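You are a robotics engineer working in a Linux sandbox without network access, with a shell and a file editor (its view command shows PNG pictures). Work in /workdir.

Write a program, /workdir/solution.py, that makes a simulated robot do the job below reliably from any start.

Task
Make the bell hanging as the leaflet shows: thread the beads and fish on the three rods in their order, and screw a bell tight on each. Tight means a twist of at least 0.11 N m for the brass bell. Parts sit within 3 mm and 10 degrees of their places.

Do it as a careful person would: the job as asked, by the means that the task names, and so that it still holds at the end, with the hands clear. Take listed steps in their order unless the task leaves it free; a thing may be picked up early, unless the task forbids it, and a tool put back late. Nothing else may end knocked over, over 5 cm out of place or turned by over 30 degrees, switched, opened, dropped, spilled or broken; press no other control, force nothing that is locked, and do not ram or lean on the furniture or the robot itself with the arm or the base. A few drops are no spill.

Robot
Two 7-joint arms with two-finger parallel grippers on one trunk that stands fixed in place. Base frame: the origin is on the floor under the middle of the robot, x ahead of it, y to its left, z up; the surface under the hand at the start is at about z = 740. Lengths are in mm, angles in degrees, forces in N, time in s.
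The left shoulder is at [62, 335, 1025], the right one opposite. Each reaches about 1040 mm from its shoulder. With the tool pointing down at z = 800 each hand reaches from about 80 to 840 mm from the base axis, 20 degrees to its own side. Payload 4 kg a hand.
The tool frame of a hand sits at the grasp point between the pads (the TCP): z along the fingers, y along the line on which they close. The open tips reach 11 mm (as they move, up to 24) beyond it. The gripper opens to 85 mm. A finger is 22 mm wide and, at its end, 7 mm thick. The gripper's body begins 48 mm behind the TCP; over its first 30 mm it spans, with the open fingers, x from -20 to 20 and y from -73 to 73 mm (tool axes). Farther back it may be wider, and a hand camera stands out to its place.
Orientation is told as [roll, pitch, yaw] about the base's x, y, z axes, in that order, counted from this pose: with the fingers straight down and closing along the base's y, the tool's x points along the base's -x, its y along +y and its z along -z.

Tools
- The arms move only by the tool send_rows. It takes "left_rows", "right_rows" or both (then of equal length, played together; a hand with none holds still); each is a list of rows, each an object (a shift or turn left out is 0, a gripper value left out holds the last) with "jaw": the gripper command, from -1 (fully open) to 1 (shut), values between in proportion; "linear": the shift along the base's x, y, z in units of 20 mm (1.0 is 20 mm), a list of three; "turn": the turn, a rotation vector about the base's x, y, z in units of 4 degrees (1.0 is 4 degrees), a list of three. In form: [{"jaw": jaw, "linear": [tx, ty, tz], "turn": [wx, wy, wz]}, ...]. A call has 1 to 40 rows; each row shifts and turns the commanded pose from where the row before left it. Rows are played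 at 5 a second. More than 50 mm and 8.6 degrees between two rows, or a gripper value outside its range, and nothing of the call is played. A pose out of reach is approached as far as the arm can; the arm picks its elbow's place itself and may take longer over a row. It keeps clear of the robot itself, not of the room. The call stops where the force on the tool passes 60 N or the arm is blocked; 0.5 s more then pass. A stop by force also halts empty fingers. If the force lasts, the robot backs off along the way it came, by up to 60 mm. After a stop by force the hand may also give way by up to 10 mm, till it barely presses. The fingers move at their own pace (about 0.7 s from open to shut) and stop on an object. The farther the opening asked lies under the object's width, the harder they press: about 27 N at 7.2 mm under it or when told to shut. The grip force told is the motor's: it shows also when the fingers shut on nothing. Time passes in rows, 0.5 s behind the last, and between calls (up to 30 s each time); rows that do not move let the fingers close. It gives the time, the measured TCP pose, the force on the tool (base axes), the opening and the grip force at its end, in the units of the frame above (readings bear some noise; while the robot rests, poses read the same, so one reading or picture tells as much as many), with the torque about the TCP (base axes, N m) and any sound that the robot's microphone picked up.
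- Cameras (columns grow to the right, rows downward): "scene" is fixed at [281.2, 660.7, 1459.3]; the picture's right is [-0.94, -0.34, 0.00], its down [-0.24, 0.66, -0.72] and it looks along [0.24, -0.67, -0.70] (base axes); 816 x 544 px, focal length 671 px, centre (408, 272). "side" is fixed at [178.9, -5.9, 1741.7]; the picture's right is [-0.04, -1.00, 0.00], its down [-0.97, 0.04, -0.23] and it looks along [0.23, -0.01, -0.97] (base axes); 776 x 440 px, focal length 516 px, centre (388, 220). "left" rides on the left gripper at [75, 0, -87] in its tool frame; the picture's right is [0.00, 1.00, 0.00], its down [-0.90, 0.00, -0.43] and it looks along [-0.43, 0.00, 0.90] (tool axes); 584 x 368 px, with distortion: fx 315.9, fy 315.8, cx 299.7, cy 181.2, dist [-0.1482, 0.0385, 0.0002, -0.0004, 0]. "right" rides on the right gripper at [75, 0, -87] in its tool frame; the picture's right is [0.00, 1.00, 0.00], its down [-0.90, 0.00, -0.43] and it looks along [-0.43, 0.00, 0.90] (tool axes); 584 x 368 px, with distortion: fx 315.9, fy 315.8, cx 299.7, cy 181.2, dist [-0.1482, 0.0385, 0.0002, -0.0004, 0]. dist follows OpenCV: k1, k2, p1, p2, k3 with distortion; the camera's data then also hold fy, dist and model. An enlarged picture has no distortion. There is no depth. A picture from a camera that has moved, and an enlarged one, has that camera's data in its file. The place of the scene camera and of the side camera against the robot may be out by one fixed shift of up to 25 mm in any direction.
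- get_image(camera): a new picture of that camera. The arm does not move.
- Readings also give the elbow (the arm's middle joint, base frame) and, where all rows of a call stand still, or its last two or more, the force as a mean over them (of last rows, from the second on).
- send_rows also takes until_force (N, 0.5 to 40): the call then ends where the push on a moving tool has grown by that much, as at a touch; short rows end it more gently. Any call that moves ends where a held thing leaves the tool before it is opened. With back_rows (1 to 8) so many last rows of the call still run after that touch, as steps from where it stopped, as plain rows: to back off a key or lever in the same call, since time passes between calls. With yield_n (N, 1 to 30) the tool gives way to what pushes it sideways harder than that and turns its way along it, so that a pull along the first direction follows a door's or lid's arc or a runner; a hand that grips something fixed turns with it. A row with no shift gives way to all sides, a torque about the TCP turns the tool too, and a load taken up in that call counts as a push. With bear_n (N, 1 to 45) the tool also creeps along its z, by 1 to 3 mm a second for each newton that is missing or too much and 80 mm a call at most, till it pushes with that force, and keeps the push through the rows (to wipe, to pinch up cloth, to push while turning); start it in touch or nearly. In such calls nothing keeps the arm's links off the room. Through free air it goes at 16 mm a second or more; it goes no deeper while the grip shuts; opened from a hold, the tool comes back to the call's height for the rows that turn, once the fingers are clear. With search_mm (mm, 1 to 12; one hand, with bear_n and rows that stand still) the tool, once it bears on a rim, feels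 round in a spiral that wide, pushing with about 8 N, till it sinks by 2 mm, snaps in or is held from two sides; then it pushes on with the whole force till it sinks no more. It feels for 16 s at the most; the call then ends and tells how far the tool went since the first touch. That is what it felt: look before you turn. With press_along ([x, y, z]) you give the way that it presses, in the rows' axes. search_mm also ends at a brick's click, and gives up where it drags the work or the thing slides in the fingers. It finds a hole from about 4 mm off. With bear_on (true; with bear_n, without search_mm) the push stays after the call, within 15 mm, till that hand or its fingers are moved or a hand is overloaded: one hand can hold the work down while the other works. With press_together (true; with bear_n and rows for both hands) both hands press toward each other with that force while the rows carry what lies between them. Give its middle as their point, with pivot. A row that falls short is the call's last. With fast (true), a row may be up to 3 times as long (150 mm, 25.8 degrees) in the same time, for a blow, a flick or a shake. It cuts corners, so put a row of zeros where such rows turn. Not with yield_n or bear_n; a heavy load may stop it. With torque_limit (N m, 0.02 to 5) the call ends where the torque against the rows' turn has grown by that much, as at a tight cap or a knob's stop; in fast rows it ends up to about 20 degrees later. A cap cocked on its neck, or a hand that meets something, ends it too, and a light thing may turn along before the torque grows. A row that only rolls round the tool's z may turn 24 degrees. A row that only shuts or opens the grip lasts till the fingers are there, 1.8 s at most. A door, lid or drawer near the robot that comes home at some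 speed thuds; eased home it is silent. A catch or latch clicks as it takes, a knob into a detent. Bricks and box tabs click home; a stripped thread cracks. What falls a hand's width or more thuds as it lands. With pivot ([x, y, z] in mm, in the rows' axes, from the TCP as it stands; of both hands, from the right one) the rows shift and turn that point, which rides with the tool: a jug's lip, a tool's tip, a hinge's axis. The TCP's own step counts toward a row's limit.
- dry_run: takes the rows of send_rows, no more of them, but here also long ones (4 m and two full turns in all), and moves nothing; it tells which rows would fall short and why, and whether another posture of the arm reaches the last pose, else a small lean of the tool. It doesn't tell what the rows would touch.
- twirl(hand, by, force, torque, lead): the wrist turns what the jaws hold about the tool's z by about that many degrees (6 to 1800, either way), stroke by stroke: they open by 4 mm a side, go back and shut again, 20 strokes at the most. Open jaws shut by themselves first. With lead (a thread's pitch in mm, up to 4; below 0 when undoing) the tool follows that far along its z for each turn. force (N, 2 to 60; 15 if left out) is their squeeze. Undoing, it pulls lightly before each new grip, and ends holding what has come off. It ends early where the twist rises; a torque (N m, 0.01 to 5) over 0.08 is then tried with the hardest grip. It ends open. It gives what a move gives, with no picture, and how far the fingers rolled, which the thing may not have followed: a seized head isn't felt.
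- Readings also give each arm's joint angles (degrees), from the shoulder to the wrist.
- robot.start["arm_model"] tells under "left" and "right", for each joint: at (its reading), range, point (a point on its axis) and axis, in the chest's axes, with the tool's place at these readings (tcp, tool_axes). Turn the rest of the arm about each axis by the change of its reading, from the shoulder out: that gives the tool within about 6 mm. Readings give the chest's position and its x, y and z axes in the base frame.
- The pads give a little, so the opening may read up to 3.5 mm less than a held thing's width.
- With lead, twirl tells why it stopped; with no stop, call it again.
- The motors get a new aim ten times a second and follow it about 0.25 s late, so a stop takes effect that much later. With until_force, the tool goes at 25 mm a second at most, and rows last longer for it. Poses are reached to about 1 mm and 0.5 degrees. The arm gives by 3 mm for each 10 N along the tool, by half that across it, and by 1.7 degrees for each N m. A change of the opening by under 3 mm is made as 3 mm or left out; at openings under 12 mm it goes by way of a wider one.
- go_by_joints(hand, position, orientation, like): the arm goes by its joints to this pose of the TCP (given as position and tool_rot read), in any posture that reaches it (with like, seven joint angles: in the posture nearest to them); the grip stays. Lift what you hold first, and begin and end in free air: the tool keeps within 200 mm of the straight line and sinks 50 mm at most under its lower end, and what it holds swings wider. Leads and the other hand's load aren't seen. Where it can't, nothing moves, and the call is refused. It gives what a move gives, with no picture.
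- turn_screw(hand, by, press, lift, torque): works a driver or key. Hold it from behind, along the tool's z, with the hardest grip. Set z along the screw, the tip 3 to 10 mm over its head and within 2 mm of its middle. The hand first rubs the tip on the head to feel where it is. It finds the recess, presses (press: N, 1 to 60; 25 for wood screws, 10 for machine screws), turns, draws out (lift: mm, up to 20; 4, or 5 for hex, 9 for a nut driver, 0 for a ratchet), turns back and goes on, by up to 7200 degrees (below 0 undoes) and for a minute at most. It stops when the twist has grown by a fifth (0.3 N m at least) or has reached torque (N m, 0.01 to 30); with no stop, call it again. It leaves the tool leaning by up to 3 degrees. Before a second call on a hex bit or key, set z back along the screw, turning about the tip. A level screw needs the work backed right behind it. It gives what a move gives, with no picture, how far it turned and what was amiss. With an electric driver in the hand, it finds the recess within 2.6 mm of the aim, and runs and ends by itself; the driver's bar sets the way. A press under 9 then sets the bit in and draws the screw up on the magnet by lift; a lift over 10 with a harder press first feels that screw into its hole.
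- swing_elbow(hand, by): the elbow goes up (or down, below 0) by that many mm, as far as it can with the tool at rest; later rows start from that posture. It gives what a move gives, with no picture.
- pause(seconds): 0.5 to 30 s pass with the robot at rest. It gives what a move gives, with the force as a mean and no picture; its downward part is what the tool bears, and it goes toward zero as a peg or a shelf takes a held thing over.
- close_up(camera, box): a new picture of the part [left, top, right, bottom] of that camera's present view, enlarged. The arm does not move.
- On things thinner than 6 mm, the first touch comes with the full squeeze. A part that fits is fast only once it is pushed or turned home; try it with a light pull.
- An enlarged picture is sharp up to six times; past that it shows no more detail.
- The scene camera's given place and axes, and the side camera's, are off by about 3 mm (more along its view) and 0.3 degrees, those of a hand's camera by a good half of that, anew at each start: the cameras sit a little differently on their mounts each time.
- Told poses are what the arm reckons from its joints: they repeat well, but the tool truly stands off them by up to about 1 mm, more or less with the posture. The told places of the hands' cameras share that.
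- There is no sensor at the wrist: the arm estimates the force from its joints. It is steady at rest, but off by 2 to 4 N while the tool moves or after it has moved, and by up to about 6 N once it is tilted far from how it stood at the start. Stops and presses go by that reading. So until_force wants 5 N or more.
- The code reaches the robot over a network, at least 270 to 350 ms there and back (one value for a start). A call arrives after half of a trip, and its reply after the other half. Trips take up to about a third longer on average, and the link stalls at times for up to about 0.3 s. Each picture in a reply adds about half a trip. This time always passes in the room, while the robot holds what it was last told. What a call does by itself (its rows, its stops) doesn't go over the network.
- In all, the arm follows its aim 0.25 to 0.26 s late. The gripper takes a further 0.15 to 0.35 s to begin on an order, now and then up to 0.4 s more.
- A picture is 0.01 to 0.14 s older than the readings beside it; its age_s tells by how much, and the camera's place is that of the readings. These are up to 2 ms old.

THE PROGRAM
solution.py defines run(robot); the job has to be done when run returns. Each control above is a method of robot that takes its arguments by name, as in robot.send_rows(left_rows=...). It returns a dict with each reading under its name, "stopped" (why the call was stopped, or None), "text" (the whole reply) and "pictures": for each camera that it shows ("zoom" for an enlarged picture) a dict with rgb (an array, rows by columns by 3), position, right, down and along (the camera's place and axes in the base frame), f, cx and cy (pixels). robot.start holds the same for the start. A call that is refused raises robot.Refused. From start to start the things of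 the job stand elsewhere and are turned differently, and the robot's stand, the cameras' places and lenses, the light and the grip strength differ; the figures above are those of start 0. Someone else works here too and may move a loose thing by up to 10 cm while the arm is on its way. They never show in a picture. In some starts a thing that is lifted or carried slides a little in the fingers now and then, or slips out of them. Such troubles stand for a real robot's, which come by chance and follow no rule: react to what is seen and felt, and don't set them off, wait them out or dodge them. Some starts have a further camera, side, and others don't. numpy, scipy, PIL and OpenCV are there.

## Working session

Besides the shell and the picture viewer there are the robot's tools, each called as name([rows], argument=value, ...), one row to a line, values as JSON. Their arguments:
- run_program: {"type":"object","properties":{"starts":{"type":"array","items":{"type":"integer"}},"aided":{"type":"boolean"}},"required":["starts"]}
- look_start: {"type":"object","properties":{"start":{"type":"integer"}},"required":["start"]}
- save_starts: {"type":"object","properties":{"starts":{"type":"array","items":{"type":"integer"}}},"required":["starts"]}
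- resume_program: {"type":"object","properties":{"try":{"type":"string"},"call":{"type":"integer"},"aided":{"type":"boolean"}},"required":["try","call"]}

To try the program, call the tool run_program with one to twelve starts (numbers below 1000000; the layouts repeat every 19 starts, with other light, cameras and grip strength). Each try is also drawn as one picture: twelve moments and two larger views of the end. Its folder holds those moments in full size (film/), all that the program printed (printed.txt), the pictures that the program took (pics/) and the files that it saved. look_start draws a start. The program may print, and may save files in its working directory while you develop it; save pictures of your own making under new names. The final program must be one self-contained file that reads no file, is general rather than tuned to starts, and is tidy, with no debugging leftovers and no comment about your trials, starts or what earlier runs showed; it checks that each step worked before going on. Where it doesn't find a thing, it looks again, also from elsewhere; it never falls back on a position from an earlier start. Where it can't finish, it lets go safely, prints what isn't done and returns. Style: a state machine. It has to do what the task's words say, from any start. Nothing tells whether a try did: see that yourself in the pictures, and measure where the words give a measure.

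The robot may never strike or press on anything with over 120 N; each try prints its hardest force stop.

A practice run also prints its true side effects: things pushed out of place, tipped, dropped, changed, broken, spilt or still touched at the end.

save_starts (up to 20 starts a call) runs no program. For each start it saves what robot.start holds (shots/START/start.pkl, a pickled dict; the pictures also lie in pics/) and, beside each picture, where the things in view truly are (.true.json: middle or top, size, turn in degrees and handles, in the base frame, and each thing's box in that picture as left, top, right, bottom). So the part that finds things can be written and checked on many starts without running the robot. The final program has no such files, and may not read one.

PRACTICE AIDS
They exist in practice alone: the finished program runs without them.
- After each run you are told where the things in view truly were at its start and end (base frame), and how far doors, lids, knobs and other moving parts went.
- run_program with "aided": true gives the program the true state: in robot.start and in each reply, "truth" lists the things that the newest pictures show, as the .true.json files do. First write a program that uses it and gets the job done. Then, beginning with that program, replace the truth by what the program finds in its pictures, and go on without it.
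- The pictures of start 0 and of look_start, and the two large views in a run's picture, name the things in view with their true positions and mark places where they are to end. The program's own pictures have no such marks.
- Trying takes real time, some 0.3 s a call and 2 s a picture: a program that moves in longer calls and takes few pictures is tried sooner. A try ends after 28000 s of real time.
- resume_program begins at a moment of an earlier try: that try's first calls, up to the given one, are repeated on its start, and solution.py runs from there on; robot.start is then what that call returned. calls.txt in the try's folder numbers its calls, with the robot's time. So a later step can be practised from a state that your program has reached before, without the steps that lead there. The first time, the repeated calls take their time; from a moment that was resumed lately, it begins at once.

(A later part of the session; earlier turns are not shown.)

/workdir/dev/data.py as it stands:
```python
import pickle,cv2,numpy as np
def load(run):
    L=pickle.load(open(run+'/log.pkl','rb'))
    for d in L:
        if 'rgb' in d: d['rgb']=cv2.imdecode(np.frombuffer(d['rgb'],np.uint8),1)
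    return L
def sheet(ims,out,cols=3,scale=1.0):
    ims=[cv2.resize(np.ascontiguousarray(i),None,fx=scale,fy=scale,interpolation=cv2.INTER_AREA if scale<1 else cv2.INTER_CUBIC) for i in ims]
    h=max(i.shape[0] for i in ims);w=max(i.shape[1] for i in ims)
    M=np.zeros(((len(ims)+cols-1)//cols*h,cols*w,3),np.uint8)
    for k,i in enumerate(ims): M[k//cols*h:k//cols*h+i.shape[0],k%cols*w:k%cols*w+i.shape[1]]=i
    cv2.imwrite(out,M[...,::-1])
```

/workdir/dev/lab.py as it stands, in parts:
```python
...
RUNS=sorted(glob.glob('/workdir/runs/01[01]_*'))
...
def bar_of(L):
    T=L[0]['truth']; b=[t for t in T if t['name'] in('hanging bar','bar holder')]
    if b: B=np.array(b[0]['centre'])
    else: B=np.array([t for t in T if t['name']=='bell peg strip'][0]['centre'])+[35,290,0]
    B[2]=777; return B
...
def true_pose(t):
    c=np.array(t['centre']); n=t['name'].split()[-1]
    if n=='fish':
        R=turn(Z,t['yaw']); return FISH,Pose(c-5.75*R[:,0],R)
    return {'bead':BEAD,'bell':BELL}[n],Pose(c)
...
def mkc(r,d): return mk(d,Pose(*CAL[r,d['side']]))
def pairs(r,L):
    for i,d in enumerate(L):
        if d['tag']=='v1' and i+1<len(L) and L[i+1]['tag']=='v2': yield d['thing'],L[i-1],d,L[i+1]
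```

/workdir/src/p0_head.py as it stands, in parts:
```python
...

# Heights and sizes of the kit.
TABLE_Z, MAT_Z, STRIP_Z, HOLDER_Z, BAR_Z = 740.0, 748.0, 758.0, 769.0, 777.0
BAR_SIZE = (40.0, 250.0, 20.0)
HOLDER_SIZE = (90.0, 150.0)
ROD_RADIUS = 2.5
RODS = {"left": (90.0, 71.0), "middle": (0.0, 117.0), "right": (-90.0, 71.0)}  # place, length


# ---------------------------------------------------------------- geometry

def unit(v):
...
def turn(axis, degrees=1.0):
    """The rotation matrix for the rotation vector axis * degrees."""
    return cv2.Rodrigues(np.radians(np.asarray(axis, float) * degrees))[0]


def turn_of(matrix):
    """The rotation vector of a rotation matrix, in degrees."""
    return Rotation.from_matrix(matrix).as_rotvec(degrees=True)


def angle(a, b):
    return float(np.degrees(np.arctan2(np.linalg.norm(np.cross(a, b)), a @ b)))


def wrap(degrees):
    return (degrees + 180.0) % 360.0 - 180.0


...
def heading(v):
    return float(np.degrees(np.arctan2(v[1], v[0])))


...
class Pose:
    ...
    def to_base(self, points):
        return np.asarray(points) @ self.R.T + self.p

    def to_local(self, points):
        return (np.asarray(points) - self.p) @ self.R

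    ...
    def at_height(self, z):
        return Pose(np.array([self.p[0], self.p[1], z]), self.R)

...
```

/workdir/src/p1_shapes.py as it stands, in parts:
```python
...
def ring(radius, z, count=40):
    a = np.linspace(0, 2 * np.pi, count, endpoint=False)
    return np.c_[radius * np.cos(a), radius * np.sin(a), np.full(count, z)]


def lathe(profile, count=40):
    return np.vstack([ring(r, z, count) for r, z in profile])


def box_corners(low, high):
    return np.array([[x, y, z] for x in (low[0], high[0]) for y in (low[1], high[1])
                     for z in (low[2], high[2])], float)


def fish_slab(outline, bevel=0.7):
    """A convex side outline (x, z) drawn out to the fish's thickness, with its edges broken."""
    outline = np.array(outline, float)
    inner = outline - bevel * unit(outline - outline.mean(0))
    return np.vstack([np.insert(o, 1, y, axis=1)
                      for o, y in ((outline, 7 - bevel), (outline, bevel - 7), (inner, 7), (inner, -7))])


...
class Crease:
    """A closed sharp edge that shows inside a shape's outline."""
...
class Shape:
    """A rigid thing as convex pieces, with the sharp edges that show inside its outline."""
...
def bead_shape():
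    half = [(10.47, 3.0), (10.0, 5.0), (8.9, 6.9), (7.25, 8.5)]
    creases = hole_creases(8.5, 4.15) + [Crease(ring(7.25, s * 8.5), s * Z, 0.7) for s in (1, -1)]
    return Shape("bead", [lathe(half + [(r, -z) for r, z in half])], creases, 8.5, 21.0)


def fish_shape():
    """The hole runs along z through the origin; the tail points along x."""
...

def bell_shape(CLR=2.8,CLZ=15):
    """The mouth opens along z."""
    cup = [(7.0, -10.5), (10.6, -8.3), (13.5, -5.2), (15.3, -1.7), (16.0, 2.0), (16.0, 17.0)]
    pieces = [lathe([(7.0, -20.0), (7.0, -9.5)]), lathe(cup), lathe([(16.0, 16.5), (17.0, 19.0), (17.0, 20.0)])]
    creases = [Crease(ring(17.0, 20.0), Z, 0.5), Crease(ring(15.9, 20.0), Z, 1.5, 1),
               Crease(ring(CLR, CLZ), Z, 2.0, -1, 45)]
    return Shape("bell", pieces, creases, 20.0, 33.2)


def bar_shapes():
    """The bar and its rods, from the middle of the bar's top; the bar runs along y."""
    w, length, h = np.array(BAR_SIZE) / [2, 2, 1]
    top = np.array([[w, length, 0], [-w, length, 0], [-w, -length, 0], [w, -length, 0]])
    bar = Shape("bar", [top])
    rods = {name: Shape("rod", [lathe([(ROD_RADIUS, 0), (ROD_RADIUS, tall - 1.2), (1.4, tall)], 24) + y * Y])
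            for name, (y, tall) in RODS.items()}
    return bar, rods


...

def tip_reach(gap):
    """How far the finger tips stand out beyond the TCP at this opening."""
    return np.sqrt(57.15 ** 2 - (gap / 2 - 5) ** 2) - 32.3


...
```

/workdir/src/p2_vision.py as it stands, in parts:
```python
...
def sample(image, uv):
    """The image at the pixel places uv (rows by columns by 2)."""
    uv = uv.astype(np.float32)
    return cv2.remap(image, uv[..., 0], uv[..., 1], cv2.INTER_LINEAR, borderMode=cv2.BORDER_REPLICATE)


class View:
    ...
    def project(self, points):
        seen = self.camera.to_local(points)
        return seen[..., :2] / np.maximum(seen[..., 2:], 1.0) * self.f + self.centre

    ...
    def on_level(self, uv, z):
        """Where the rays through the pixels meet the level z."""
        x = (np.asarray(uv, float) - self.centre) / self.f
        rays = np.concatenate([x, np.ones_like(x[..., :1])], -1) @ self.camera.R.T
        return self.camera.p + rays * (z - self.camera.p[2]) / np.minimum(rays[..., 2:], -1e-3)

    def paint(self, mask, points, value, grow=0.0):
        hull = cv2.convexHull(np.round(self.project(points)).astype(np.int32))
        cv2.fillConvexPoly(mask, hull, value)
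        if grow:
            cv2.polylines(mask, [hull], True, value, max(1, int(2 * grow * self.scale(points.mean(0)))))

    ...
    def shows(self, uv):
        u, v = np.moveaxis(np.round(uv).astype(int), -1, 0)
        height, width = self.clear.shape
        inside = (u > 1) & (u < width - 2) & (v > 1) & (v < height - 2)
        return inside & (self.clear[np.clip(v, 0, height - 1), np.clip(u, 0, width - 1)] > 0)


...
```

View /workdir/view/a.png

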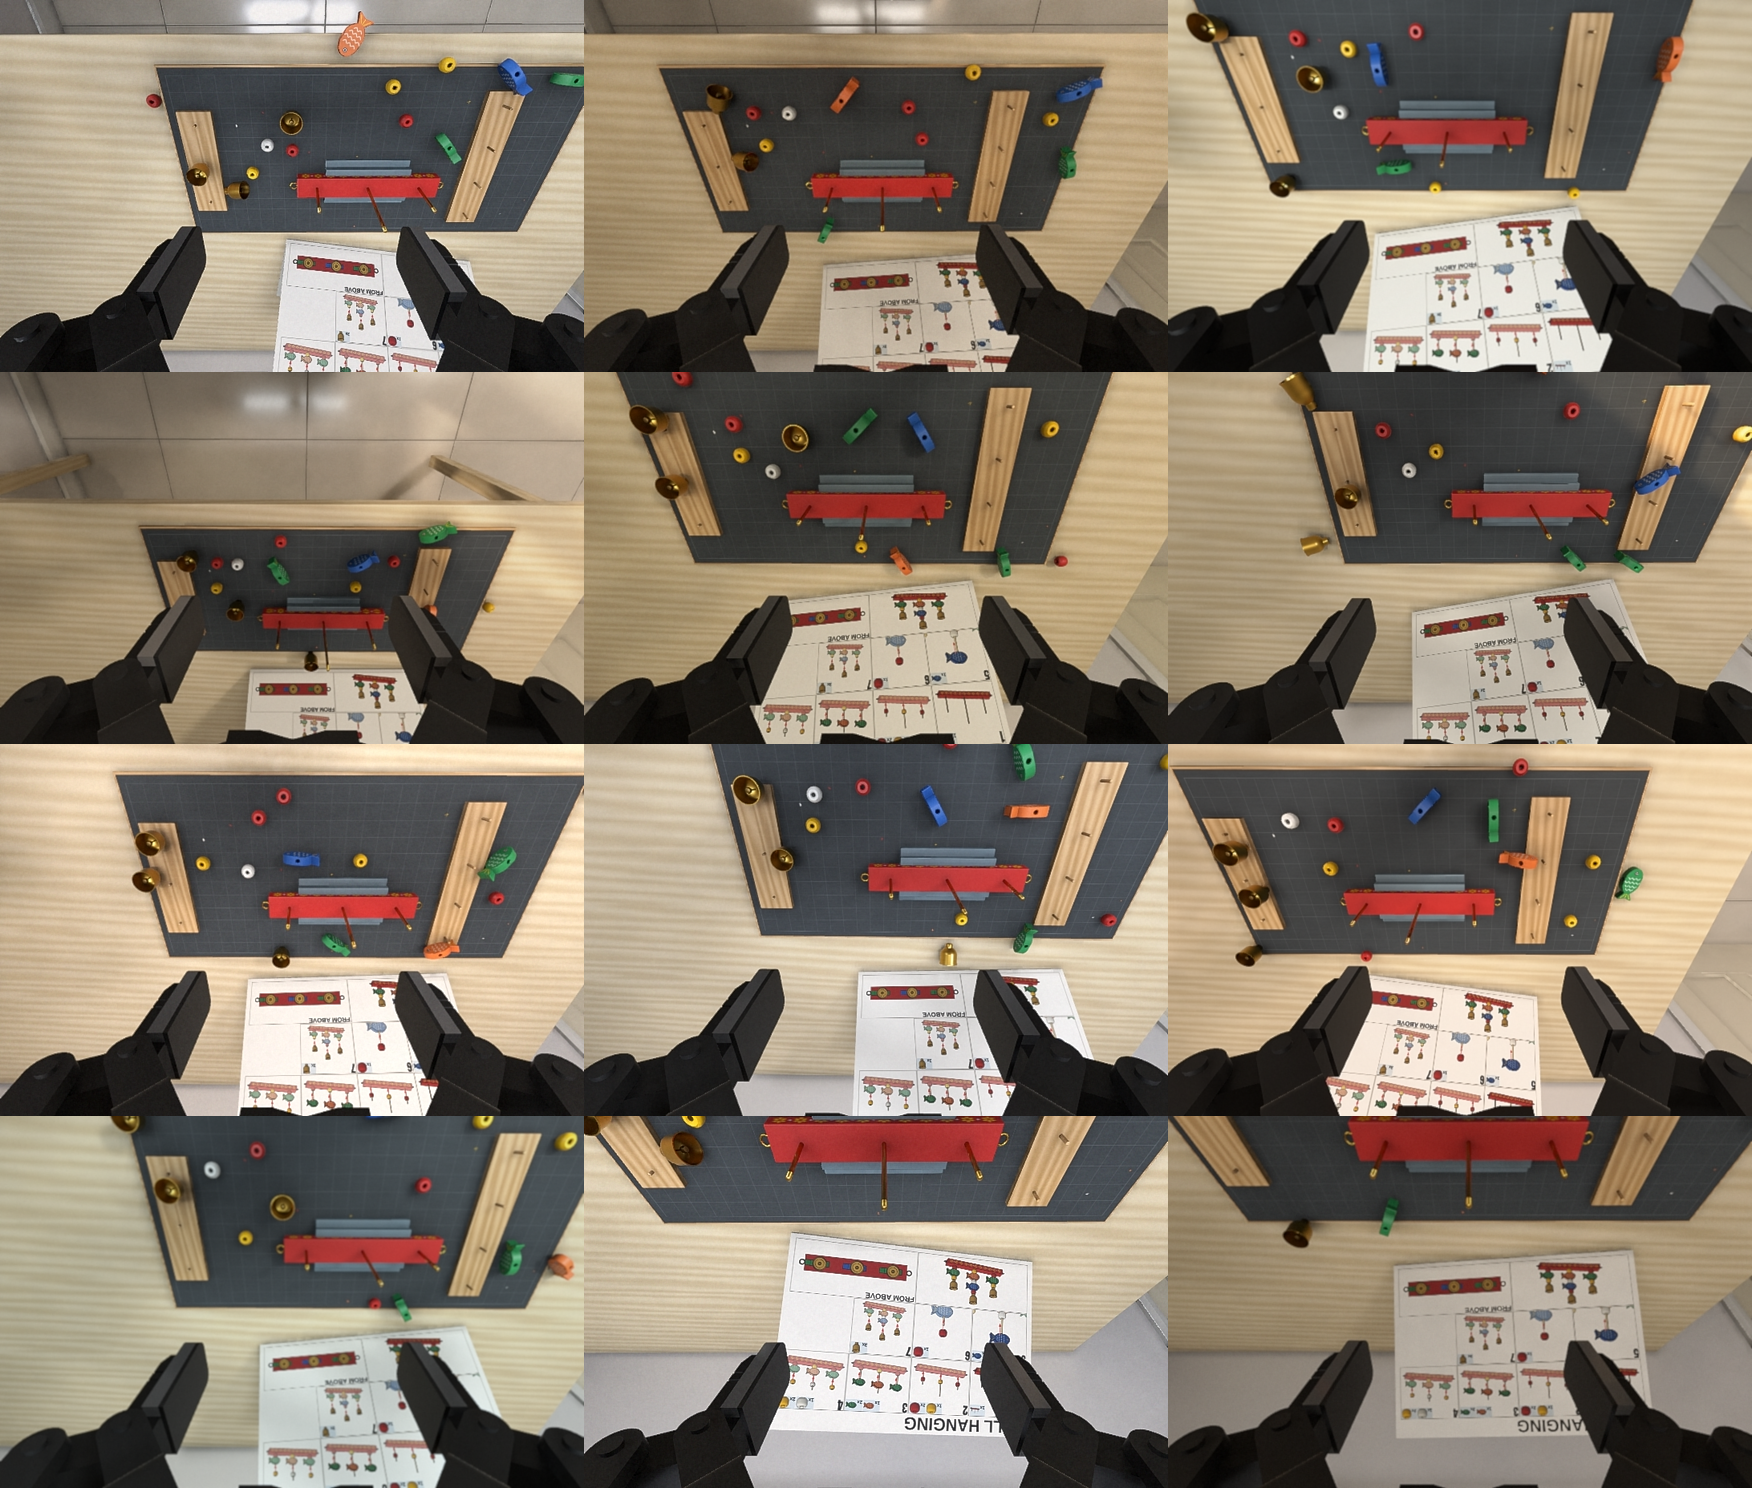

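```bash
cd /workdir && python - <<'E'
import re
s=open('src/p1_shapes.py').read()
a=s.index('def bell_shape'); b=s.index('def bar_shapes')
s=s[:a]+'''def bell_shape():
    """The mouth opens along z."""
    cup = [(7.0, -10.5), (10.6, -8.3), (13.5, -5.2), (15.3, -1.7), (16.1, 2.0), (16.2, 17.0)]
    pieces = [lathe([(7.0, -20.0), (7.0, -9.5)]), lathe(cup), lathe([(16.2, 16.5), (17.3, 19.0), (17.3, 20.0)])]
    creases = [Crease(ring(17.3, 20.0), Z, 0.5), Crease(ring(16.1, 20.0), Z, 1.5, 1),
               Crease(ring(3.0, 15.5), Z, 2.0, -1, 45)]
    return Shape("bell", pieces, creases, 20.0, 33.2)


'''+s[b:]
open('src/p1_shapes.py','w').write(s)
E
cat > /tmp/s3.py <<'E'
exec(open('/workdir/dev/lab.py').read())
from collections import defaultdict
S=defaultdict(list)
for r in RUNS:
    L=load(r); B=bar_of(L); T=L[0]['truth']
    for d in L:
        if d['tag'] not in('survey','near'): continue
        v=mkc(r,d); hsv=cv2.cvtColor(cv2.GaussianBlur(v.rgb,(0,0),0.8),cv2.COLOR_RGB2HSV); hsv[...,0]=wrap(hsv[...,0]-120)+120
        def add(n,m):
            m=(m>0)&(v.clear>0)
            if m.sum()>60: S[n].append(np.percentile(hsv[m],[15,50,85],axis=0).T.ravel())
        for t in T:
            n=t['name'].split()[-1]
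            if n in('bead','fish','bell') and t['tilt']<5:
                sh,po=true_pose(t); m=np.zeros(v.clear.shape,np.uint8)
                if not v.shows(v.project(po.p)): continue
                for p in sh.pieces: v.paint(m,po.to_base(p),1)
                add(t['name'],cv2.erode(m,np.ones((3,3))))
        for n,lo,hi in (('table',(-150,420,740),(50,470,740)),('table',(-150,-470,740),(50,-420,740)),('strip',(-140,180,758),(70,220,758)),('mat',(-190,-100,748),(-60,100,748)),('holder',(25,-70,765),(42,70,765)),('bar',(-15,10,777),(15,70,777))):
            m=np.zeros(v.clear.shape,np.uint8); v.paint(m,box_corners(lo,hi)+[B[0],B[1],0],1); add(n,m)
for n in sorted(S):
    a=np.array(S[n]); print(n,len(a))
    for k,c in enumerate('HSV'):
        print('   ',c,' | '.join(' '.join(f'{x:6.2f}' if k else f'{x:6.0f}' for x in np.percentile(a[:,3*k+j],[1,50,99])) for j in range(3)))
E
python /tmp/s3.py
```

```text
bar 141
    H     -3      1      4 |     -2      2      4 |     -2      2     13
    S   0.48   0.71   0.79 |   0.50   0.72   0.79 |   0.52   0.74   0.91
    V   0.41   0.71   0.99 |   0.57   0.78   1.00 |   0.59   0.79   1.00
blue fish 77
    H    215    218    220 |    216    219    221 |    217    221    229
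    S   0.20   0.47   0.61 |   0.49   0.63   0.71 |   0.64   0.71   0.79
    V   0.16   0.33   0.58 |   0.24   0.49   0.80 |   0.44   0.68   0.96
brass bell 216
    H     24     28     35 |     29     34     43 |     33     40     55
    S   0.26   0.60   0.75 |   0.62   0.83   0.94 |   0.81   0.99   1.00
    V   0.08   0.19   0.30 |   0.12   0.28   0.49 |   0.24   0.44   0.76
green fish 141
    H     88    128    144 |    119    137    145 |    130    138    147
    S   0.28   0.40   0.52 |   0.44   0.55   0.63 |   0.55   0.63   0.71
    V   0.13   0.31   0.47 |   0.20   0.45   0.65 |   0.36   0.56   0.84
holder 195
    H     -5     53    209 |      1    197    210 |    143    202    225
    S   0.02   0.09   0.22 |   0.05   0.14   0.72 |   0.06   0.25   0.78
    V   0.20   0.33   0.59 |   0.31   0.49   0.76 |   0.35   0.57   0.90
mat 218
    H    -37    167    226 |     -8    198    250 |     36    207    277
    S   0.00   0.05   0.16 |   0.01   0.06   0.17 |   0.01   0.08   0.71
    V   0.14   0.24   0.37 |   0.19   0.27   0.41 |   0.21   0.30   0.49
orange fish 59
    H     16     18     20 |     18     19     21 |     19     20     23
    S   0.47   0.63   0.71 |   0.62   0.73   0.78 |   0.71   0.79   0.85
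    V   0.26   0.48   0.71 |   0.32   0.69   0.93 |   0.50   0.83   0.99
red barrel bead 271
    H     -3      1      4 |     -2      2      4 |     -0      3      8
    S   0.46   0.64   0.72 |   0.59   0.72   0.77 |   0.69   0.79   0.86
    V   0.16   0.32   0.53 |   0.31   0.55   0.79 |   0.47   0.70   0.96
strip 134
    H     25     31     38 |     29     32     50 |     30     33    218
    S   0.17   0.39   0.48 |   0.26   0.43   0.52 |   0.34   0.47   0.65
    V   0.35   0.72   0.98 |   0.58   0.79   1.00 |   0.63   0.85   1.00
table 125
    H     30     36     48 |     31     37     49 |     32     38     52
    S   0.15   0.24   0.34 |   0.17   0.26   0.36 |   0.20   0.29   0.38
    V   0.56   0.73   1.00 |   0.59   0.75   1.00 |   0.60   0.78   1.00
white barrel bead 114
    H      5     37    215 |     20     41    228 |     23     44    248
    S   0.00   0.05   0.16 |   0.01   0.08   0.18 |   0.02   0.09   0.23
    V   0.20   0.39   0.64 |   0.44   0.66   0.92 |   0.58   0.83   1.00
yellow barrel bead 261
    H     37     41     46 |     40     43     50 |     41     45     59
    S   0.35   0.73   0.84 |   0.57   0.81   0.90 |   0.76   0.90   0.95
    V   0.20   0.44   0.78 |   0.45   0.72   0.99 |   0.55   0.89   1.00
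```

```bash
cd /workdir && cat > /tmp/s4.py <<'E'
exec(open('/workdir/dev/lab.py').read())
# ortho mosaics at mat level to measure the mat, and chroma of paper / wood relative to the mat
ims=[]
for r in RUNS[:2]+RUNS[5:6]:
    L=load(r); B=bar_of(L)
    xs=np.arange(-300,260,1.0); ys=np.arange(-460,460,1.0)
    G=np.stack([*np.meshgrid(xs+B[0],ys+B[1],indexing='ij'),np.full((len(xs),len(ys)),748.)],-1)
    acc=0;w=1e-9
    for d in L:
        if d['tag']=='survey':
            v=mkc(r,d); uv=v.project(G); k=v.shows(uv)*np.exp(-(((uv-[292,170])/90)**2).sum(-1))
            acc=acc+sample(v.rgb,uv)*k[...,None]; w=w+k
    M=(acc/w[...,None]); ims.append((M*255).astype('u1'))
    g=M.mean(2); 
    px=np.median(g[:,330:600],axis=1); py=np.median(g[120:400],axis=0)
    for name,p,c in(('x',px,xs),('y',py,ys)):
        e=np.diff(p); i=[k for k in range(1,len(e)-1) if abs(e[k])>0.06 and abs(e[k])>=abs(e[k-1]) and abs(e[k])>abs(e[k+1])]
        print(r[-12:],name,[(c[k]+.5).item() for k in i])
sheet(ims[:2],'/workdir/view/a.png',2,1.0)
E
python /tmp/s4.py
```

```text
/010_start22 x [-287.5, -285.5, -239.5, -196.5, -23.5, 18.5, 20.5, 32.5, 44.5, 125.5, 127.5, 183.5, 222.5, 238.5, 244.5]
/010_start22 y [-334.5, -317.5, -260.5, 174.5, 225.5, 336.5]
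/010_start27 x [-284.5, -279.5, -275.5, -268.5, -259.5, -241.5, -202.5, -199.5, -197.5, -186.5, -25.5, 18.5, 21.5, 32.5, 35.5, 44.5, 125.5, 210.5, 243.5]
/010_start27 y [-335.5, -325.5, -317.5, -260.5, 174.5, 226.5, 336.5]
/011_start20 x [-289.5, -287.5, -238.5, -194.5, 126.5, 192.5, 242.5, 245.5]
/011_start20 y [-335.5, -317.5, -260.5, 174.5, 226.5, 336.5]
```

View /workdir/view/a.png

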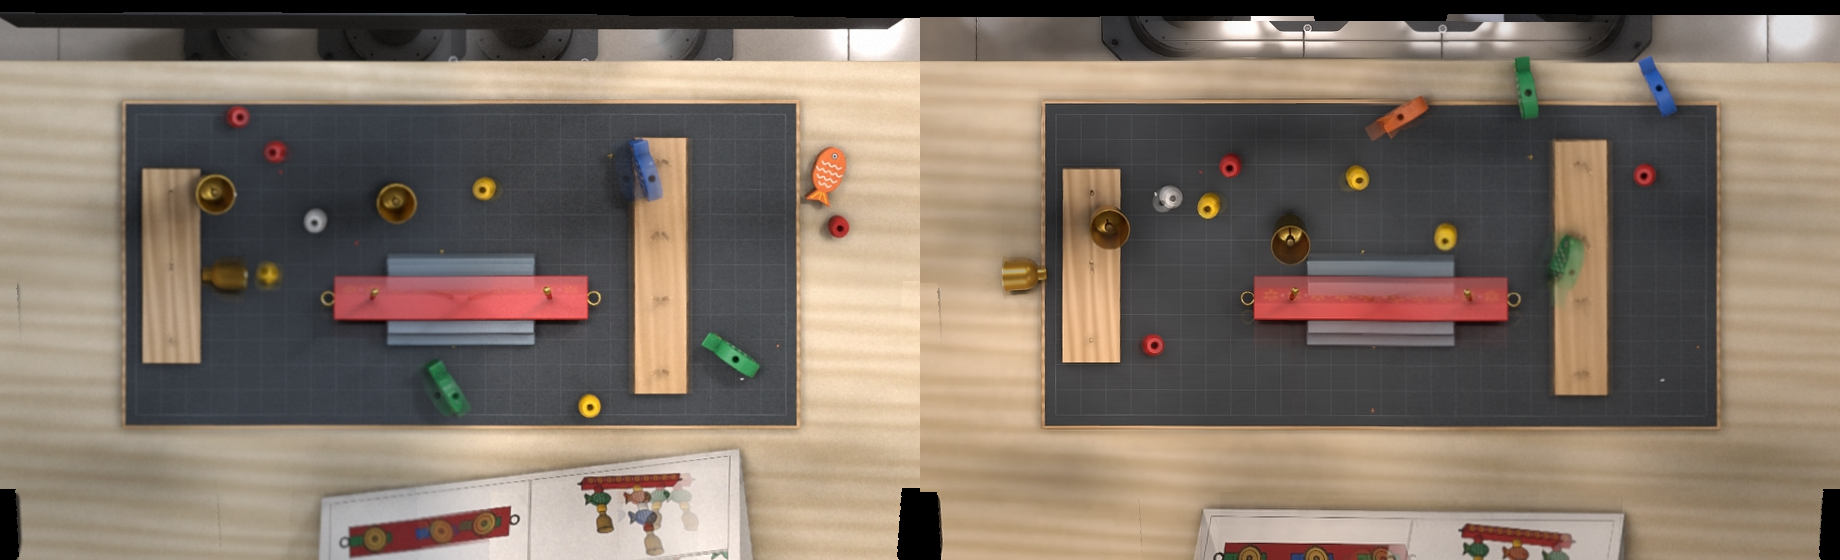

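```bash
cd /workdir && cat > /tmp/s5.py <<'E'
exec(open('/workdir/dev/lab.py').read())
r=RUNS[0]; L=load(r); B=bar_of(L)
for t in L[0]['truth']:
    if t['name'].split()[-1] not in('bead','fish','bell'): print({k:t[k] for k in('name','centre','size','yaw')})
ims=[]
for dy,side in((200,'left'),(-290,'right')):
  for d in [d for d in L if d['tag']=='survey' and d['side']==side][2:]:
    v=mkc(r,d); xs=np.arange(-140,140,1/3); ys=np.arange(-35,35,1/3)
    a,b=np.meshgrid(xs+B[0]-35,ys+B[1]+dy); G=np.stack([a,b,np.full(a.shape,758.)],-1)
    im=(sample(v.rgb,v.project(G))*255).astype('u1')
    for x in ((-105,-35,35,105) if dy>0 else (-75,0,75)): cv2.circle(im,(int((x+140)*3),105),14,(0,255,255),1)
    ims.append(im)
sheet(ims,'/workdir/view/a.png',2,1.0)
E
python /tmp/s5.py
```

```text
{'name': 'hanging bar', 'centre': [450.0, 10.0, 825.0], 'size': [281.0, 40.0, 137.0], 'yaw': -90.0}
{'name': 'fish peg strip', 'centre': [415.0, 210.0, 763.0], 'size': [56.0, 254.0, 30.0], 'yaw': -90.0}
```

View /workdir/view/a.png

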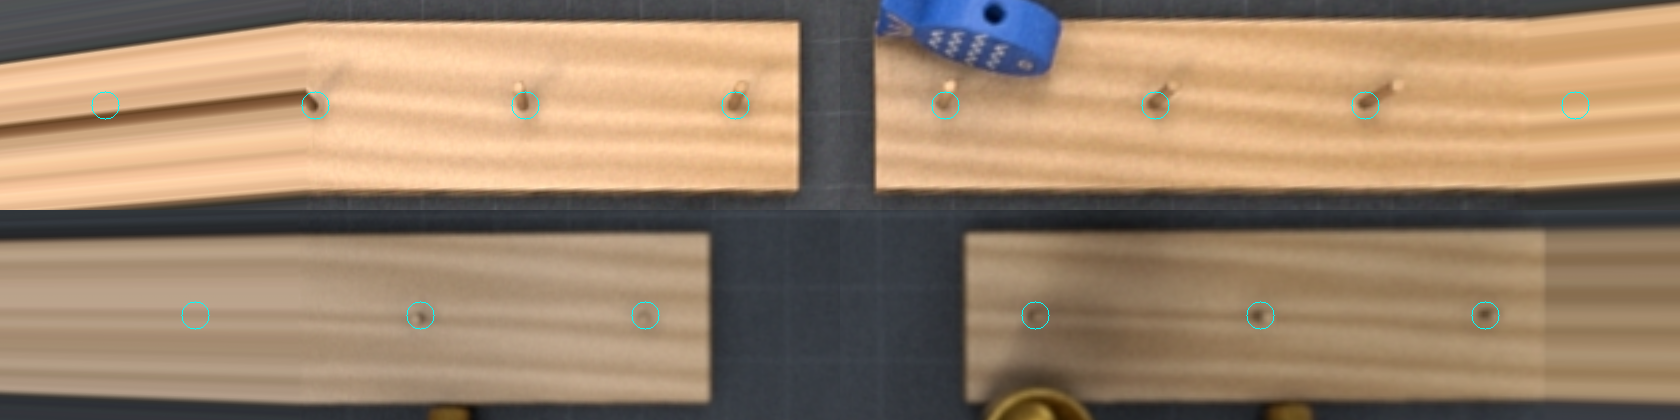

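```bash
cd /workdir && cat > /tmp/s6.py <<'E'
exec(open('/workdir/dev/lab.py').read())
ims=[]
for r in RUNS:
    L=load(r)
    for t,n,a,b in pairs(r,L):
        if t['name'].endswith('fish') and t['tilt']>60:
            print(r[-8:],t); ims.append(b['rgb'])
sheet(ims[:4],'/workdir/view/a.png',2,1.0)
E
python /tmp/s6.py; ls view | head -50
```

```text
start124 {'name': 'orange fish', 'centre': [313.0, 117.0, 747.0], 'size': [57.0, 14.0, 29.0], 'yaw': 146.0, 'tilt': 90, 'foot_top_z': [740.0, 754.0]}
start164 {'name': 'green fish', 'centre': [229.0, -87.0, 751.0], 'size': [57.0, 14.0, 29.0], 'yaw': -27.0, 'tilt': 95, 'foot_top_z': [738.0, 764.0]}
_start61 {'name': 'green fish', 'centre': [474.0, 319.0, 747.0], 'size': [57.0, 14.0, 29.0], 'yaw': -9.0, 'tilt': 90, 'foot_top_z': [740.0, 754.0]}
a.png
b.png
r0.png
r1.png
r2.png
r3.png
r4.png
r5.png
```

View /workdir/view/a.png

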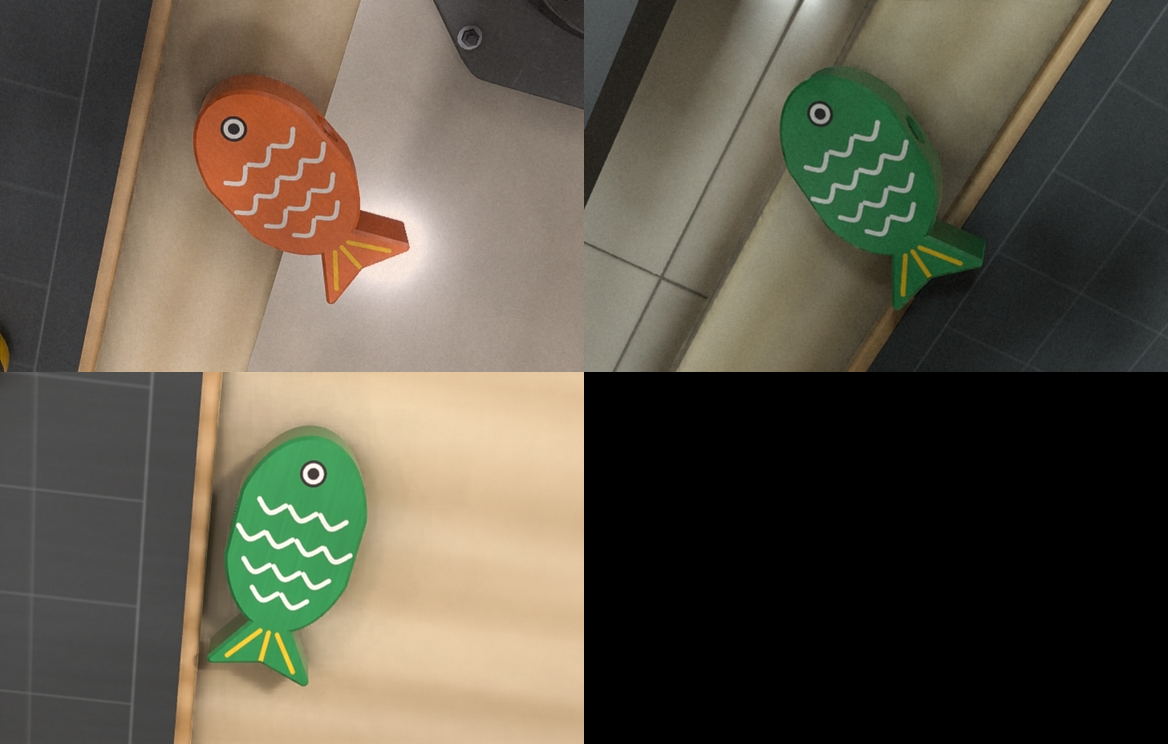

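```bash
cd /workdir && git init -q 2>/dev/null; mv src/p3_arm.py src/p4_arm.py && python - <<'E'
s=open('src/p0_head.py').read()
a=s.index('# Heights and sizes'); b=s.index('# -----')
s=s[:a]+'''# Heights and sizes of the kit.
TABLE_Z, MAT_Z, STRIP_Z, HOLDER_Z, BAR_Z = 740.0, 748.0, 758.0, 769.0, 777.0
BAR_SIZE, HOLDER_SIZE, MAT_SIZE, LEAFLET_SIZE = (40.0, 250.0), (90.0, 150.0), (322.0, 671.0), (297.0, 420.0)
STRIPS = [((254.0, 56.0), (-105, -35, 35, 105), 20.0),      # size, places and height of the pegs
          ((194.0, 56.0), (-75, 0, 75), 8.0)]
ROD_RADIUS = 2.5
RODS = {"left": (90.0, 71.0), "middle": (0.0, 117.0), "right": (-90.0, 71.0)}  # place, length


'''+s[b:]
open('src/p0_head.py','w').write(s)
s=open('src/p1_shapes.py').read()
a=s.index('def bar_shapes'); b=s.index('def tip_reach')
s=s[:a]+'''def rod_shape(y, length):
    """A rod, from the middle of the bar's top; the bar runs along y."""
    return Shape("rod", [lathe([(ROD_RADIUS, 0), (ROD_RADIUS, length - 1.2), (1.4, length)], 24) + y * Y])


def plate(size):
    return Shape("plate", [rectangle(size)])


BEAD, FISH, BELL, BAR = bead_shape(), fish_shape(), bell_shape(), plate(BAR_SIZE)
ROD_SHAPES = {name: rod_shape(*rod) for name, rod in RODS.items()}


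'''+s[b:]
s=s.replace('''def fish_slab(''','''def rectangle(size, grow=0.0):
    return np.array([[1, 1, 0], [-1, 1, 0], [-1, -1, 0], [1, -1, 0]]) * np.r_[np.array(size) / 2 + grow, 0]


def block(size, depth, grow=0.0):
    """The corners of a box whose top is a rectangle about the origin."""
    return np.vstack([rectangle(size, grow), rectangle(size, grow) - depth * Z])


def fish_slab(''')
open('src/p1_shapes.py','w').write(s)
E
cat > src/p3_find.py <<'E'
# ---------------------------------------------------------------- finding things

PAINTS = {"red": (-12, 10, 0.48), "orange": (11, 24, 0.55), "gold": (23, 62, 0.58),   # hues, least saturation
          "green": (85, 165, 0.33), "blue": (205, 240, 0.40)}
KINDS = {"red bead": (BEAD, "red"), "yellow bead": (BEAD, "gold"), "white bead": (BEAD, "white"),
         "green fish": (FISH, "green"), "orange fish": (FISH, "orange"), "blue fish": (FISH, "blue"),
         "bell": (BELL, "gold")}
MAT_TINT = np.array([0.94, 1.0, 1.06])


def colour_maps(view, mat=None):
    """For each colour, how like it each pixel is: from -1 to 1, and 0 where the view is hidden.

    The mat, given by its corners, sets the white balance and the measure of what is dark.
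    """
    rgb, dark = cv2.GaussianBlur(view.rgb, (0, 0), 0.8), 0.3
    on_mat = np.zeros_like(view.clear)
    if mat is not None:
        view.paint(on_mat, mat, 1)
    pixels = rgb[(on_mat & view.clear) > 0][::5]
    pixels = pixels[np.ptp(pixels, axis=1) < 0.3 * pixels.max(1)]
    if len(pixels) > 800:
        grey = np.median(pixels, axis=0) / MAT_TINT
        dark = grey.mean()
        rgb = rgb * np.clip(dark / grey, 0.85, 1.18).astype(np.float32)
    hue, saturation, value = cv2.split(cv2.cvtColor(rgb, cv2.COLOR_RGB2HSV))
    maps = {name: np.minimum(((last - first) / 2 - np.abs(wrap(hue - (first + last) / 2))) / 3,
                             (saturation - least) / 0.08)
            for name, (first, last, least) in PAINTS.items()}
    light = (value / dark - 1.45) / 0.2
    maps["white"] = np.minimum(light, (0.17 - saturation) / 0.04)
    maps["wood"] = np.minimum(light, (saturation - 0.25) / 0.05)
    maps["dark"] = np.minimum(-light, (0.3 - saturation) / 0.05)
    return {name: (np.clip(m, -1, 1) * view.clear).astype(np.float32) for name, m in maps.items()}


class Plan:
    """A map of the table from above: rows run along x, columns along y."""

    def __init__(self, low, high, cell):
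        self.low, self.cell = np.array(low[:2], float), cell
        self.size = tuple(np.ceil((np.array(high[:2]) - self.low) / cell).astype(int))

    def places(self, z):
        rows, columns = np.indices(self.size) * self.cell
        return np.dstack([rows + self.low[0], columns + self.low[1], np.full(self.size, z)])

    def index(self, points):
        cells = np.round((np.asarray(points)[..., :2] - self.low) / self.cell).astype(int)
        return tuple(np.moveaxis(np.clip(cells, 0, np.array(self.size) - 1), -1, 0))

    def footprint(self, points):
        mask = np.zeros(self.size, np.uint8)
        corners = (points[:, 1::-1] - self.low[::-1]) / self.cell
        cv2.fillConvexPoly(mask, cv2.convexHull(np.round(16 * corners).astype(np.int32)), 1, shift=4)
        return mask > 0

    def mosaic(self, views, maps, z):
        """The mean of the views' maps over the level z."""
        places, total, count = self.places(z), 0.0, 1e-6
        for view, likeness in zip(views, maps):
            uv = view.project(places)
            total, count = total + sample(likeness, uv) * view.shows(uv), count + view.shows(uv)
        return (total / count).astype(np.float32)

    def best_place(self, likeness, inner, outer, z, yaws):
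        """Where the patch inner lies on the colour, with the rest of outer off it, and how well (to 1)."""
        half = self.cell * np.ceil(np.linalg.norm(outer, axis=1).max() / self.cell)
        around = Plan([-half, -half], [half + self.cell] * 2, self.cell)
        best = (-np.inf, None)
        for yaw in yaws:
            R = turn(Z, yaw)
            inside = around.footprint(inner @ R.T)
            rim = around.footprint(outer @ R.T) & ~inside
            kernel = (inside / inside.sum() - rim / rim.sum()) / 2
            scores = cv2.filter2D(likeness, -1, kernel.astype(np.float32), borderType=cv2.BORDER_CONSTANT)
            _, score, _, (column, row) = cv2.minMaxLoc(scores)
            if score > best[0]:
                best = (score, Pose(np.r_[self.low + self.cell * np.array([row, column]), z], R))
        return best[1], best[0]


@dataclass(eq=False)
class Part:
    kind: str
    pose: Pose
    share: float = 0.0       # of its outline that the pictures bear out
    failures: int = 0

    @property
    def shape(self):
        return KINDS[self.kind][0]

    @property
    def paint(self):
        return KINDS[self.kind][1]

    def points(self):
        return self.pose.to_base(self.shape.points)

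    def tilt(self):
        return angle(self.pose.R[:, 2], Z)

    def silhouette(self, view, grow=0.0):
        mask = np.zeros_like(view.clear)
        for piece in self.shape.pieces:
            view.paint(mask, self.pose.to_base(piece), 1, grow)
        return mask > 0

    def seen(self, view):
        """The share of it that lies in the open in this view."""
        return view.shows(view.project(self.points()[::7])).mean()

    def cover(self, view, maps):
        """The share of what shows of it that has its colour."""
        shown = self.silhouette(view) & (view.clear > 0)
        return (maps[self.paint][shown] > 0).sum() / max(shown.sum(), 1)


def attitudes(shape):
    """The ways in which a part can lie, upright first."""
    yaws = [turn(Z, yaw) for yaw in range(0, 360, 15)]
    if shape is FISH:
        return yaws + [R @ turn(X, 90) for R in yaws]
    if shape is BELL:
        return [np.eye(3), turn(X, 180)] + [R @ turn(X, tilt) for R in yaws for tilt in (68, 88)]
    return [np.eye(3)]


def rest_height(shape, R):
    return -(shape.points @ R[2]).min()


def guesses(view, likeness, seed, kind, level):
    """The part in each attitude, laid over the colour near the pixel seed, with the area (mm2) it gains."""
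    shape, half, shift = KINDS[kind][0], 40, 22
    scale = view.scale(view.on_level(seed, level + 12))
    steps = np.arange(-half - shift, half + shift + 1) * scale
    patch = sample(likeness, seed + np.dstack(np.meshgrid(steps, steps)))
    found = []
    for R in attitudes(shape):
        z = level + rest_height(shape, R)
        pose = Pose(view.on_level(seed, z), R)
        mask = np.zeros((2 * half + 1,) * 2, np.float32)
        for piece in shape.pieces:
            corners = (view.project(pose.to_base(piece)) - seed) / scale + half
            cv2.fillConvexPoly(mask, cv2.convexHull(np.round(corners).astype(np.int32)), 1.0)
        _, area, _, place = cv2.minMaxLoc(cv2.matchTemplate(patch, mask, cv2.TM_CCORR))
        middle = view.on_level(seed + (np.array(place) - shift) * scale, z)
        found.append((area, Part(kind, Pose(middle, R))))
    return found


def distinct(parts, count):
    """The first few of these parts that differ plainly in kind or attitude."""
    kept = []
    for part in parts:
        if len(kept) < count and all(other.kind != part.kind or np.linalg.norm(
                turn_of(other.pose.R @ part.pose.R.T)) > 25 for other in kept):
            kept.append(part)
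    return kept


def spot(view, maps, level_at):
    """The loose parts that show in one view."""
    found = []
    scale = view.scale(view.on_level(view.centre, MAT_Z))
    for paint in dict.fromkeys(paint for _, paint in KINDS.values()):
        likeness = maps[paint].copy()
        seeds = cv2.GaussianBlur(likeness, (0, 0), 3.5 * scale)
        for _ in range(12):
            _, strength, _, seed = cv2.minMaxLoc(seeds)
            if strength < 0.15:
                break
            cv2.circle(seeds, seed, int(18 * scale), -1.0, -1)
            level = level_at(view.on_level(seed, MAT_Z + 10))
            options = sorted((guess for kind in KINDS if KINDS[kind][1] == paint
                              for guess in guesses(view, likeness, np.array(seed, float), kind, level)),
                             key=lambda guess: -guess[0])
            parts = distinct([part for area, part in options if area > max(0.75 * options[0][0], 70)], 4)
            for part in parts:
                part.pose, part.share = fit([part.shape], part.pose, [view], (5, 5, 2, 4, 4, 10), spacing=2.0)
            best = max(parts, key=lambda part: part.share, default=None)
            if best and best.share > 0.2:
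                found.append(best)
                taken = best.silhouette(view, 3.0)
                likeness[taken], seeds[taken] = -1.0, -1.0
    return found
E
cat > /tmp/t1.py <<'E'
exec(open('/workdir/dev/lab.py').read())
def kind_of(t): 
    n=t['name'].split(); return 'bell' if n[-1]=='bell' else n[0]+' '+n[-1]
for r in RUNS:
    L=load(r); B=bar_of(L); t0=time.time()
    ov=[mkc(r,d) for d in L if d['tag']=='over'][:1]
    plan=Plan([150,-500],[950,600],3.0)
    bar,sc=plan.best_place(plan.mosaic(ov,[colour_maps(v)['red'] for v in ov],BAR_Z),rectangle(BAR_SIZE),rectangle(BAR_SIZE,15),BAR_Z,range(-88,90,4))
    bar,sh=fit([BAR,*ROD_SHAPES.values()],bar,ov,(10,10,.1,.01,.01,4),reach=8,spacing=3)
    o=f'{r[-8:]} bar {bar.p[:2]-B[:2]} {heading(bar.R[:,0]):.1f} {sc:.2f} {sh:.2f}'
    bar=Pose(B)
    V=[mkc(r,d) for d in L if d['tag'] in('survey','leaf')]
    M=[colour_maps(v,bar.at_height(MAT_Z).to_base(rectangle((220,420)))) for v in V]
    plan=Plan(B-[330,480,0],B+[340,480,0],3.0)
    mat,sc=plan.best_place(plan.mosaic(V,[m['dark'] for m in M],MAT_Z),rectangle(MAT_SIZE),rectangle(MAT_SIZE,20),MAT_Z,range(-10,11,2))
    mat,sh=fit([plate(MAT_SIZE)],mat,V,(5,5,.1,.01,.01,2),reach=5,spacing=5)
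    o+=f' mat {mat.p[:2]-B[:2]} {heading(mat.R[:,0]):.1f} {sc:.2f} {sh:.2f}'
    wood=np.where(plan.footprint(mat.to_base(rectangle(MAT_SIZE,-6))),plan.mosaic(V,[m['wood'] for m in M],STRIP_Z),-1).astype('f4')
    for size,pegs,h in STRIPS:
        st,sc=plan.best_place(wood,rectangle(size),rectangle(size,12),STRIP_Z,range(-88,90,4))
        st,sh=fit([plate(size)],st,V,(5,5,.1,.01,.01,3),reach=6,spacing=3)
        wood[plan.footprint(st.to_base(rectangle(size,10)))]=-1
        o+=f' st {st.p[:2]-B[:2]} {heading(st.R[:,0]):.1f} {sc:.2f} {sh:.2f}'
    white=plan.mosaic(V,[m['white'] for m in M],TABLE_Z)*(mat.to_local(plan.places(TABLE_Z))[...,0]>MAT_SIZE[0]/2)
    ft,sc=plan.best_place(white.astype('f4'),rectangle((24,420))+12*X,rectangle((48,480)),TABLE_Z,range(-30,31,2))
    sheet_=Shape('leaflet',[rectangle(LEAFLET_SIZE)+LEAFLET_SIZE[0]/2*X])
    lf,sh=fit([sheet_],Pose(ft.p,ft.R@turn(Y,-63)),V,(8,8,2,.01,6,3),ft.R,reach=10,spacing=5)
    o+=f' leaf {lf.p-[B[0],B[1],740]} {heading(lf.R[:,1])-90:.1f} lean {angle(lf.R[:,0],Z):.1f} {sc:.2f} {sh:.2f} {time.time()-t0:.1f}s'
    print(o)
E
python /tmp/t1.py
```

```text
_start22 bar [-163.41  323.84] 90.0 0.20 0.47 mat [-35.9    0.59] 0.0 0.71 0.82 st [-35.84 200.14] 0.0 0.90 0.86 st [ -36.36 -289.54] 0.1 0.81 0.75 leaf [173.94  69.91   6.83] 6.8 lean 30.2 0.77 0.67 1.6s
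_start27 bar [-187.76  319.32] 86.5 0.21 0.10 mat [-35.72   0.08] -0.1 0.73 0.71 st [-34.3  200.38] 0.1 0.91 0.78 st [ -36.16 -289.76] -0.3 0.82 0.85 leaf [212.18  32.84   5.69] -0.6 lean 27.8 0.80 0.70 1.5s
start124 bar [1.54 0.09] 0.0 0.88 0.84 mat [-35.25   0.79] -0.0 0.72 0.73 st [-34.24 200.86] -0.0 0.95 0.90 st [ -35.37 -289.16] -0.1 0.84 0.80 leaf [181.74  59.4    6.23] -9.6 lean 30.7 0.79 0.54 1.7s
start144 bar [0.17 0.5 ] 0.2 0.89 0.77 mat [-35.05   0.2 ] 0.1 0.70 0.78 st [-35.27 199.91] 0.1 0.95 0.91 st [ -34.42 -289.79] 0.2 0.84 0.87 leaf [207.58  73.22   5.87] 5.3 lean 28.4 0.83 0.68 2.1s
start164 bar [-0.27  1.01] -0.3 0.90 0.83 mat [-34.99   0.94] 0.0 0.71 0.81 st [-35.41 200.75] -0.0 0.98 0.84 st [ -34.72 -288.76] -0.1 0.90 0.92 leaf [197.95  45.55   9.  ] 10.0 lean 29.3 0.79 0.68 1.9s
_start20 bar [-0.74  0.32] 0.4 0.84 0.69 mat [-34.76   0.42] -0.0 0.67 0.78 st [-35.16 200.38] 0.1 0.92 0.77 st [ -34.38 -289.37] -0.0 0.87 0.94 leaf [194.62  36.96   5.73] 0.6 lean 28.2 0.82 0.71 1.8s
start206 bar [-0.63 -0.15] 0.0 0.90 0.85 mat [-35.52   0.36] -0.0 0.71 0.84 st [-35.72 199.99] 0.0 0.97 0.91 st [ -35.38 -289.34] -0.1 0.80 0.79 leaf [195.57  -2.42   5.37] 8.1 lean 28.0 0.78 0.74 1.7s
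start226 bar [ 0.35 -0.72] -0.0 0.89 0.67 mat [-34.82  -0.08] -0.0 0.70 0.64 st [-35.16 199.38] 0.1 0.87 0.77 st [ -34.22 -291.69] 0.1 0.83 0.67 leaf [208.63 -16.77   7.79] 11.9 lean 28.8 0.79 0.68 1.8s
start246 bar [0.11 0.04] 0.2 0.90 0.82 mat [-34.81  -0.21] 0.1 0.71 0.82 st [-35.55 199.65] 0.1 0.81 0.84 st [ -34.78 -290.25] -0.2 0.75 0.80 leaf [176.18  27.33   8.46] 2.6 lean 28.9 0.76 0.71 1.8s
_start40 bar [ 0.58 -0.28] 0.2 0.90 0.79 mat [-33.74  -0.44] 0.0 0.72 0.76 st [-34.63 199.95] 0.1 0.94 0.88 st [ -33.99 -290.31] -0.1 0.79 0.76 leaf [210.07  57.68   6.2 ] 1.9 lean 28.2 0.83 0.72 1.8s
_start61 bar [ 0.04 -0.14] -0.1 0.89 0.83 mat [-35.41  -0.43] 0.1 0.72 0.81 st [-35.54 199.68] 0.1 0.92 0.88 st [ -34.47 -290.79] -0.0 0.76 0.80 leaf [208.18  29.4    8.16] -9.6 lean 32.2 0.74 0.69 2.2s
_start81 bar [0.61 0.71] -0.2 0.91 0.87 mat [-35.19  -1.44] -0.0 0.72 0.57 st [-34.73 201.21] -0.0 0.95 0.70 st [ -34.89 -291.21] -0.2 0.84 0.80 leaf [193.84  25.08   6.5 ] 6.9 lean 28.3 0.72 0.57 2.0s
```

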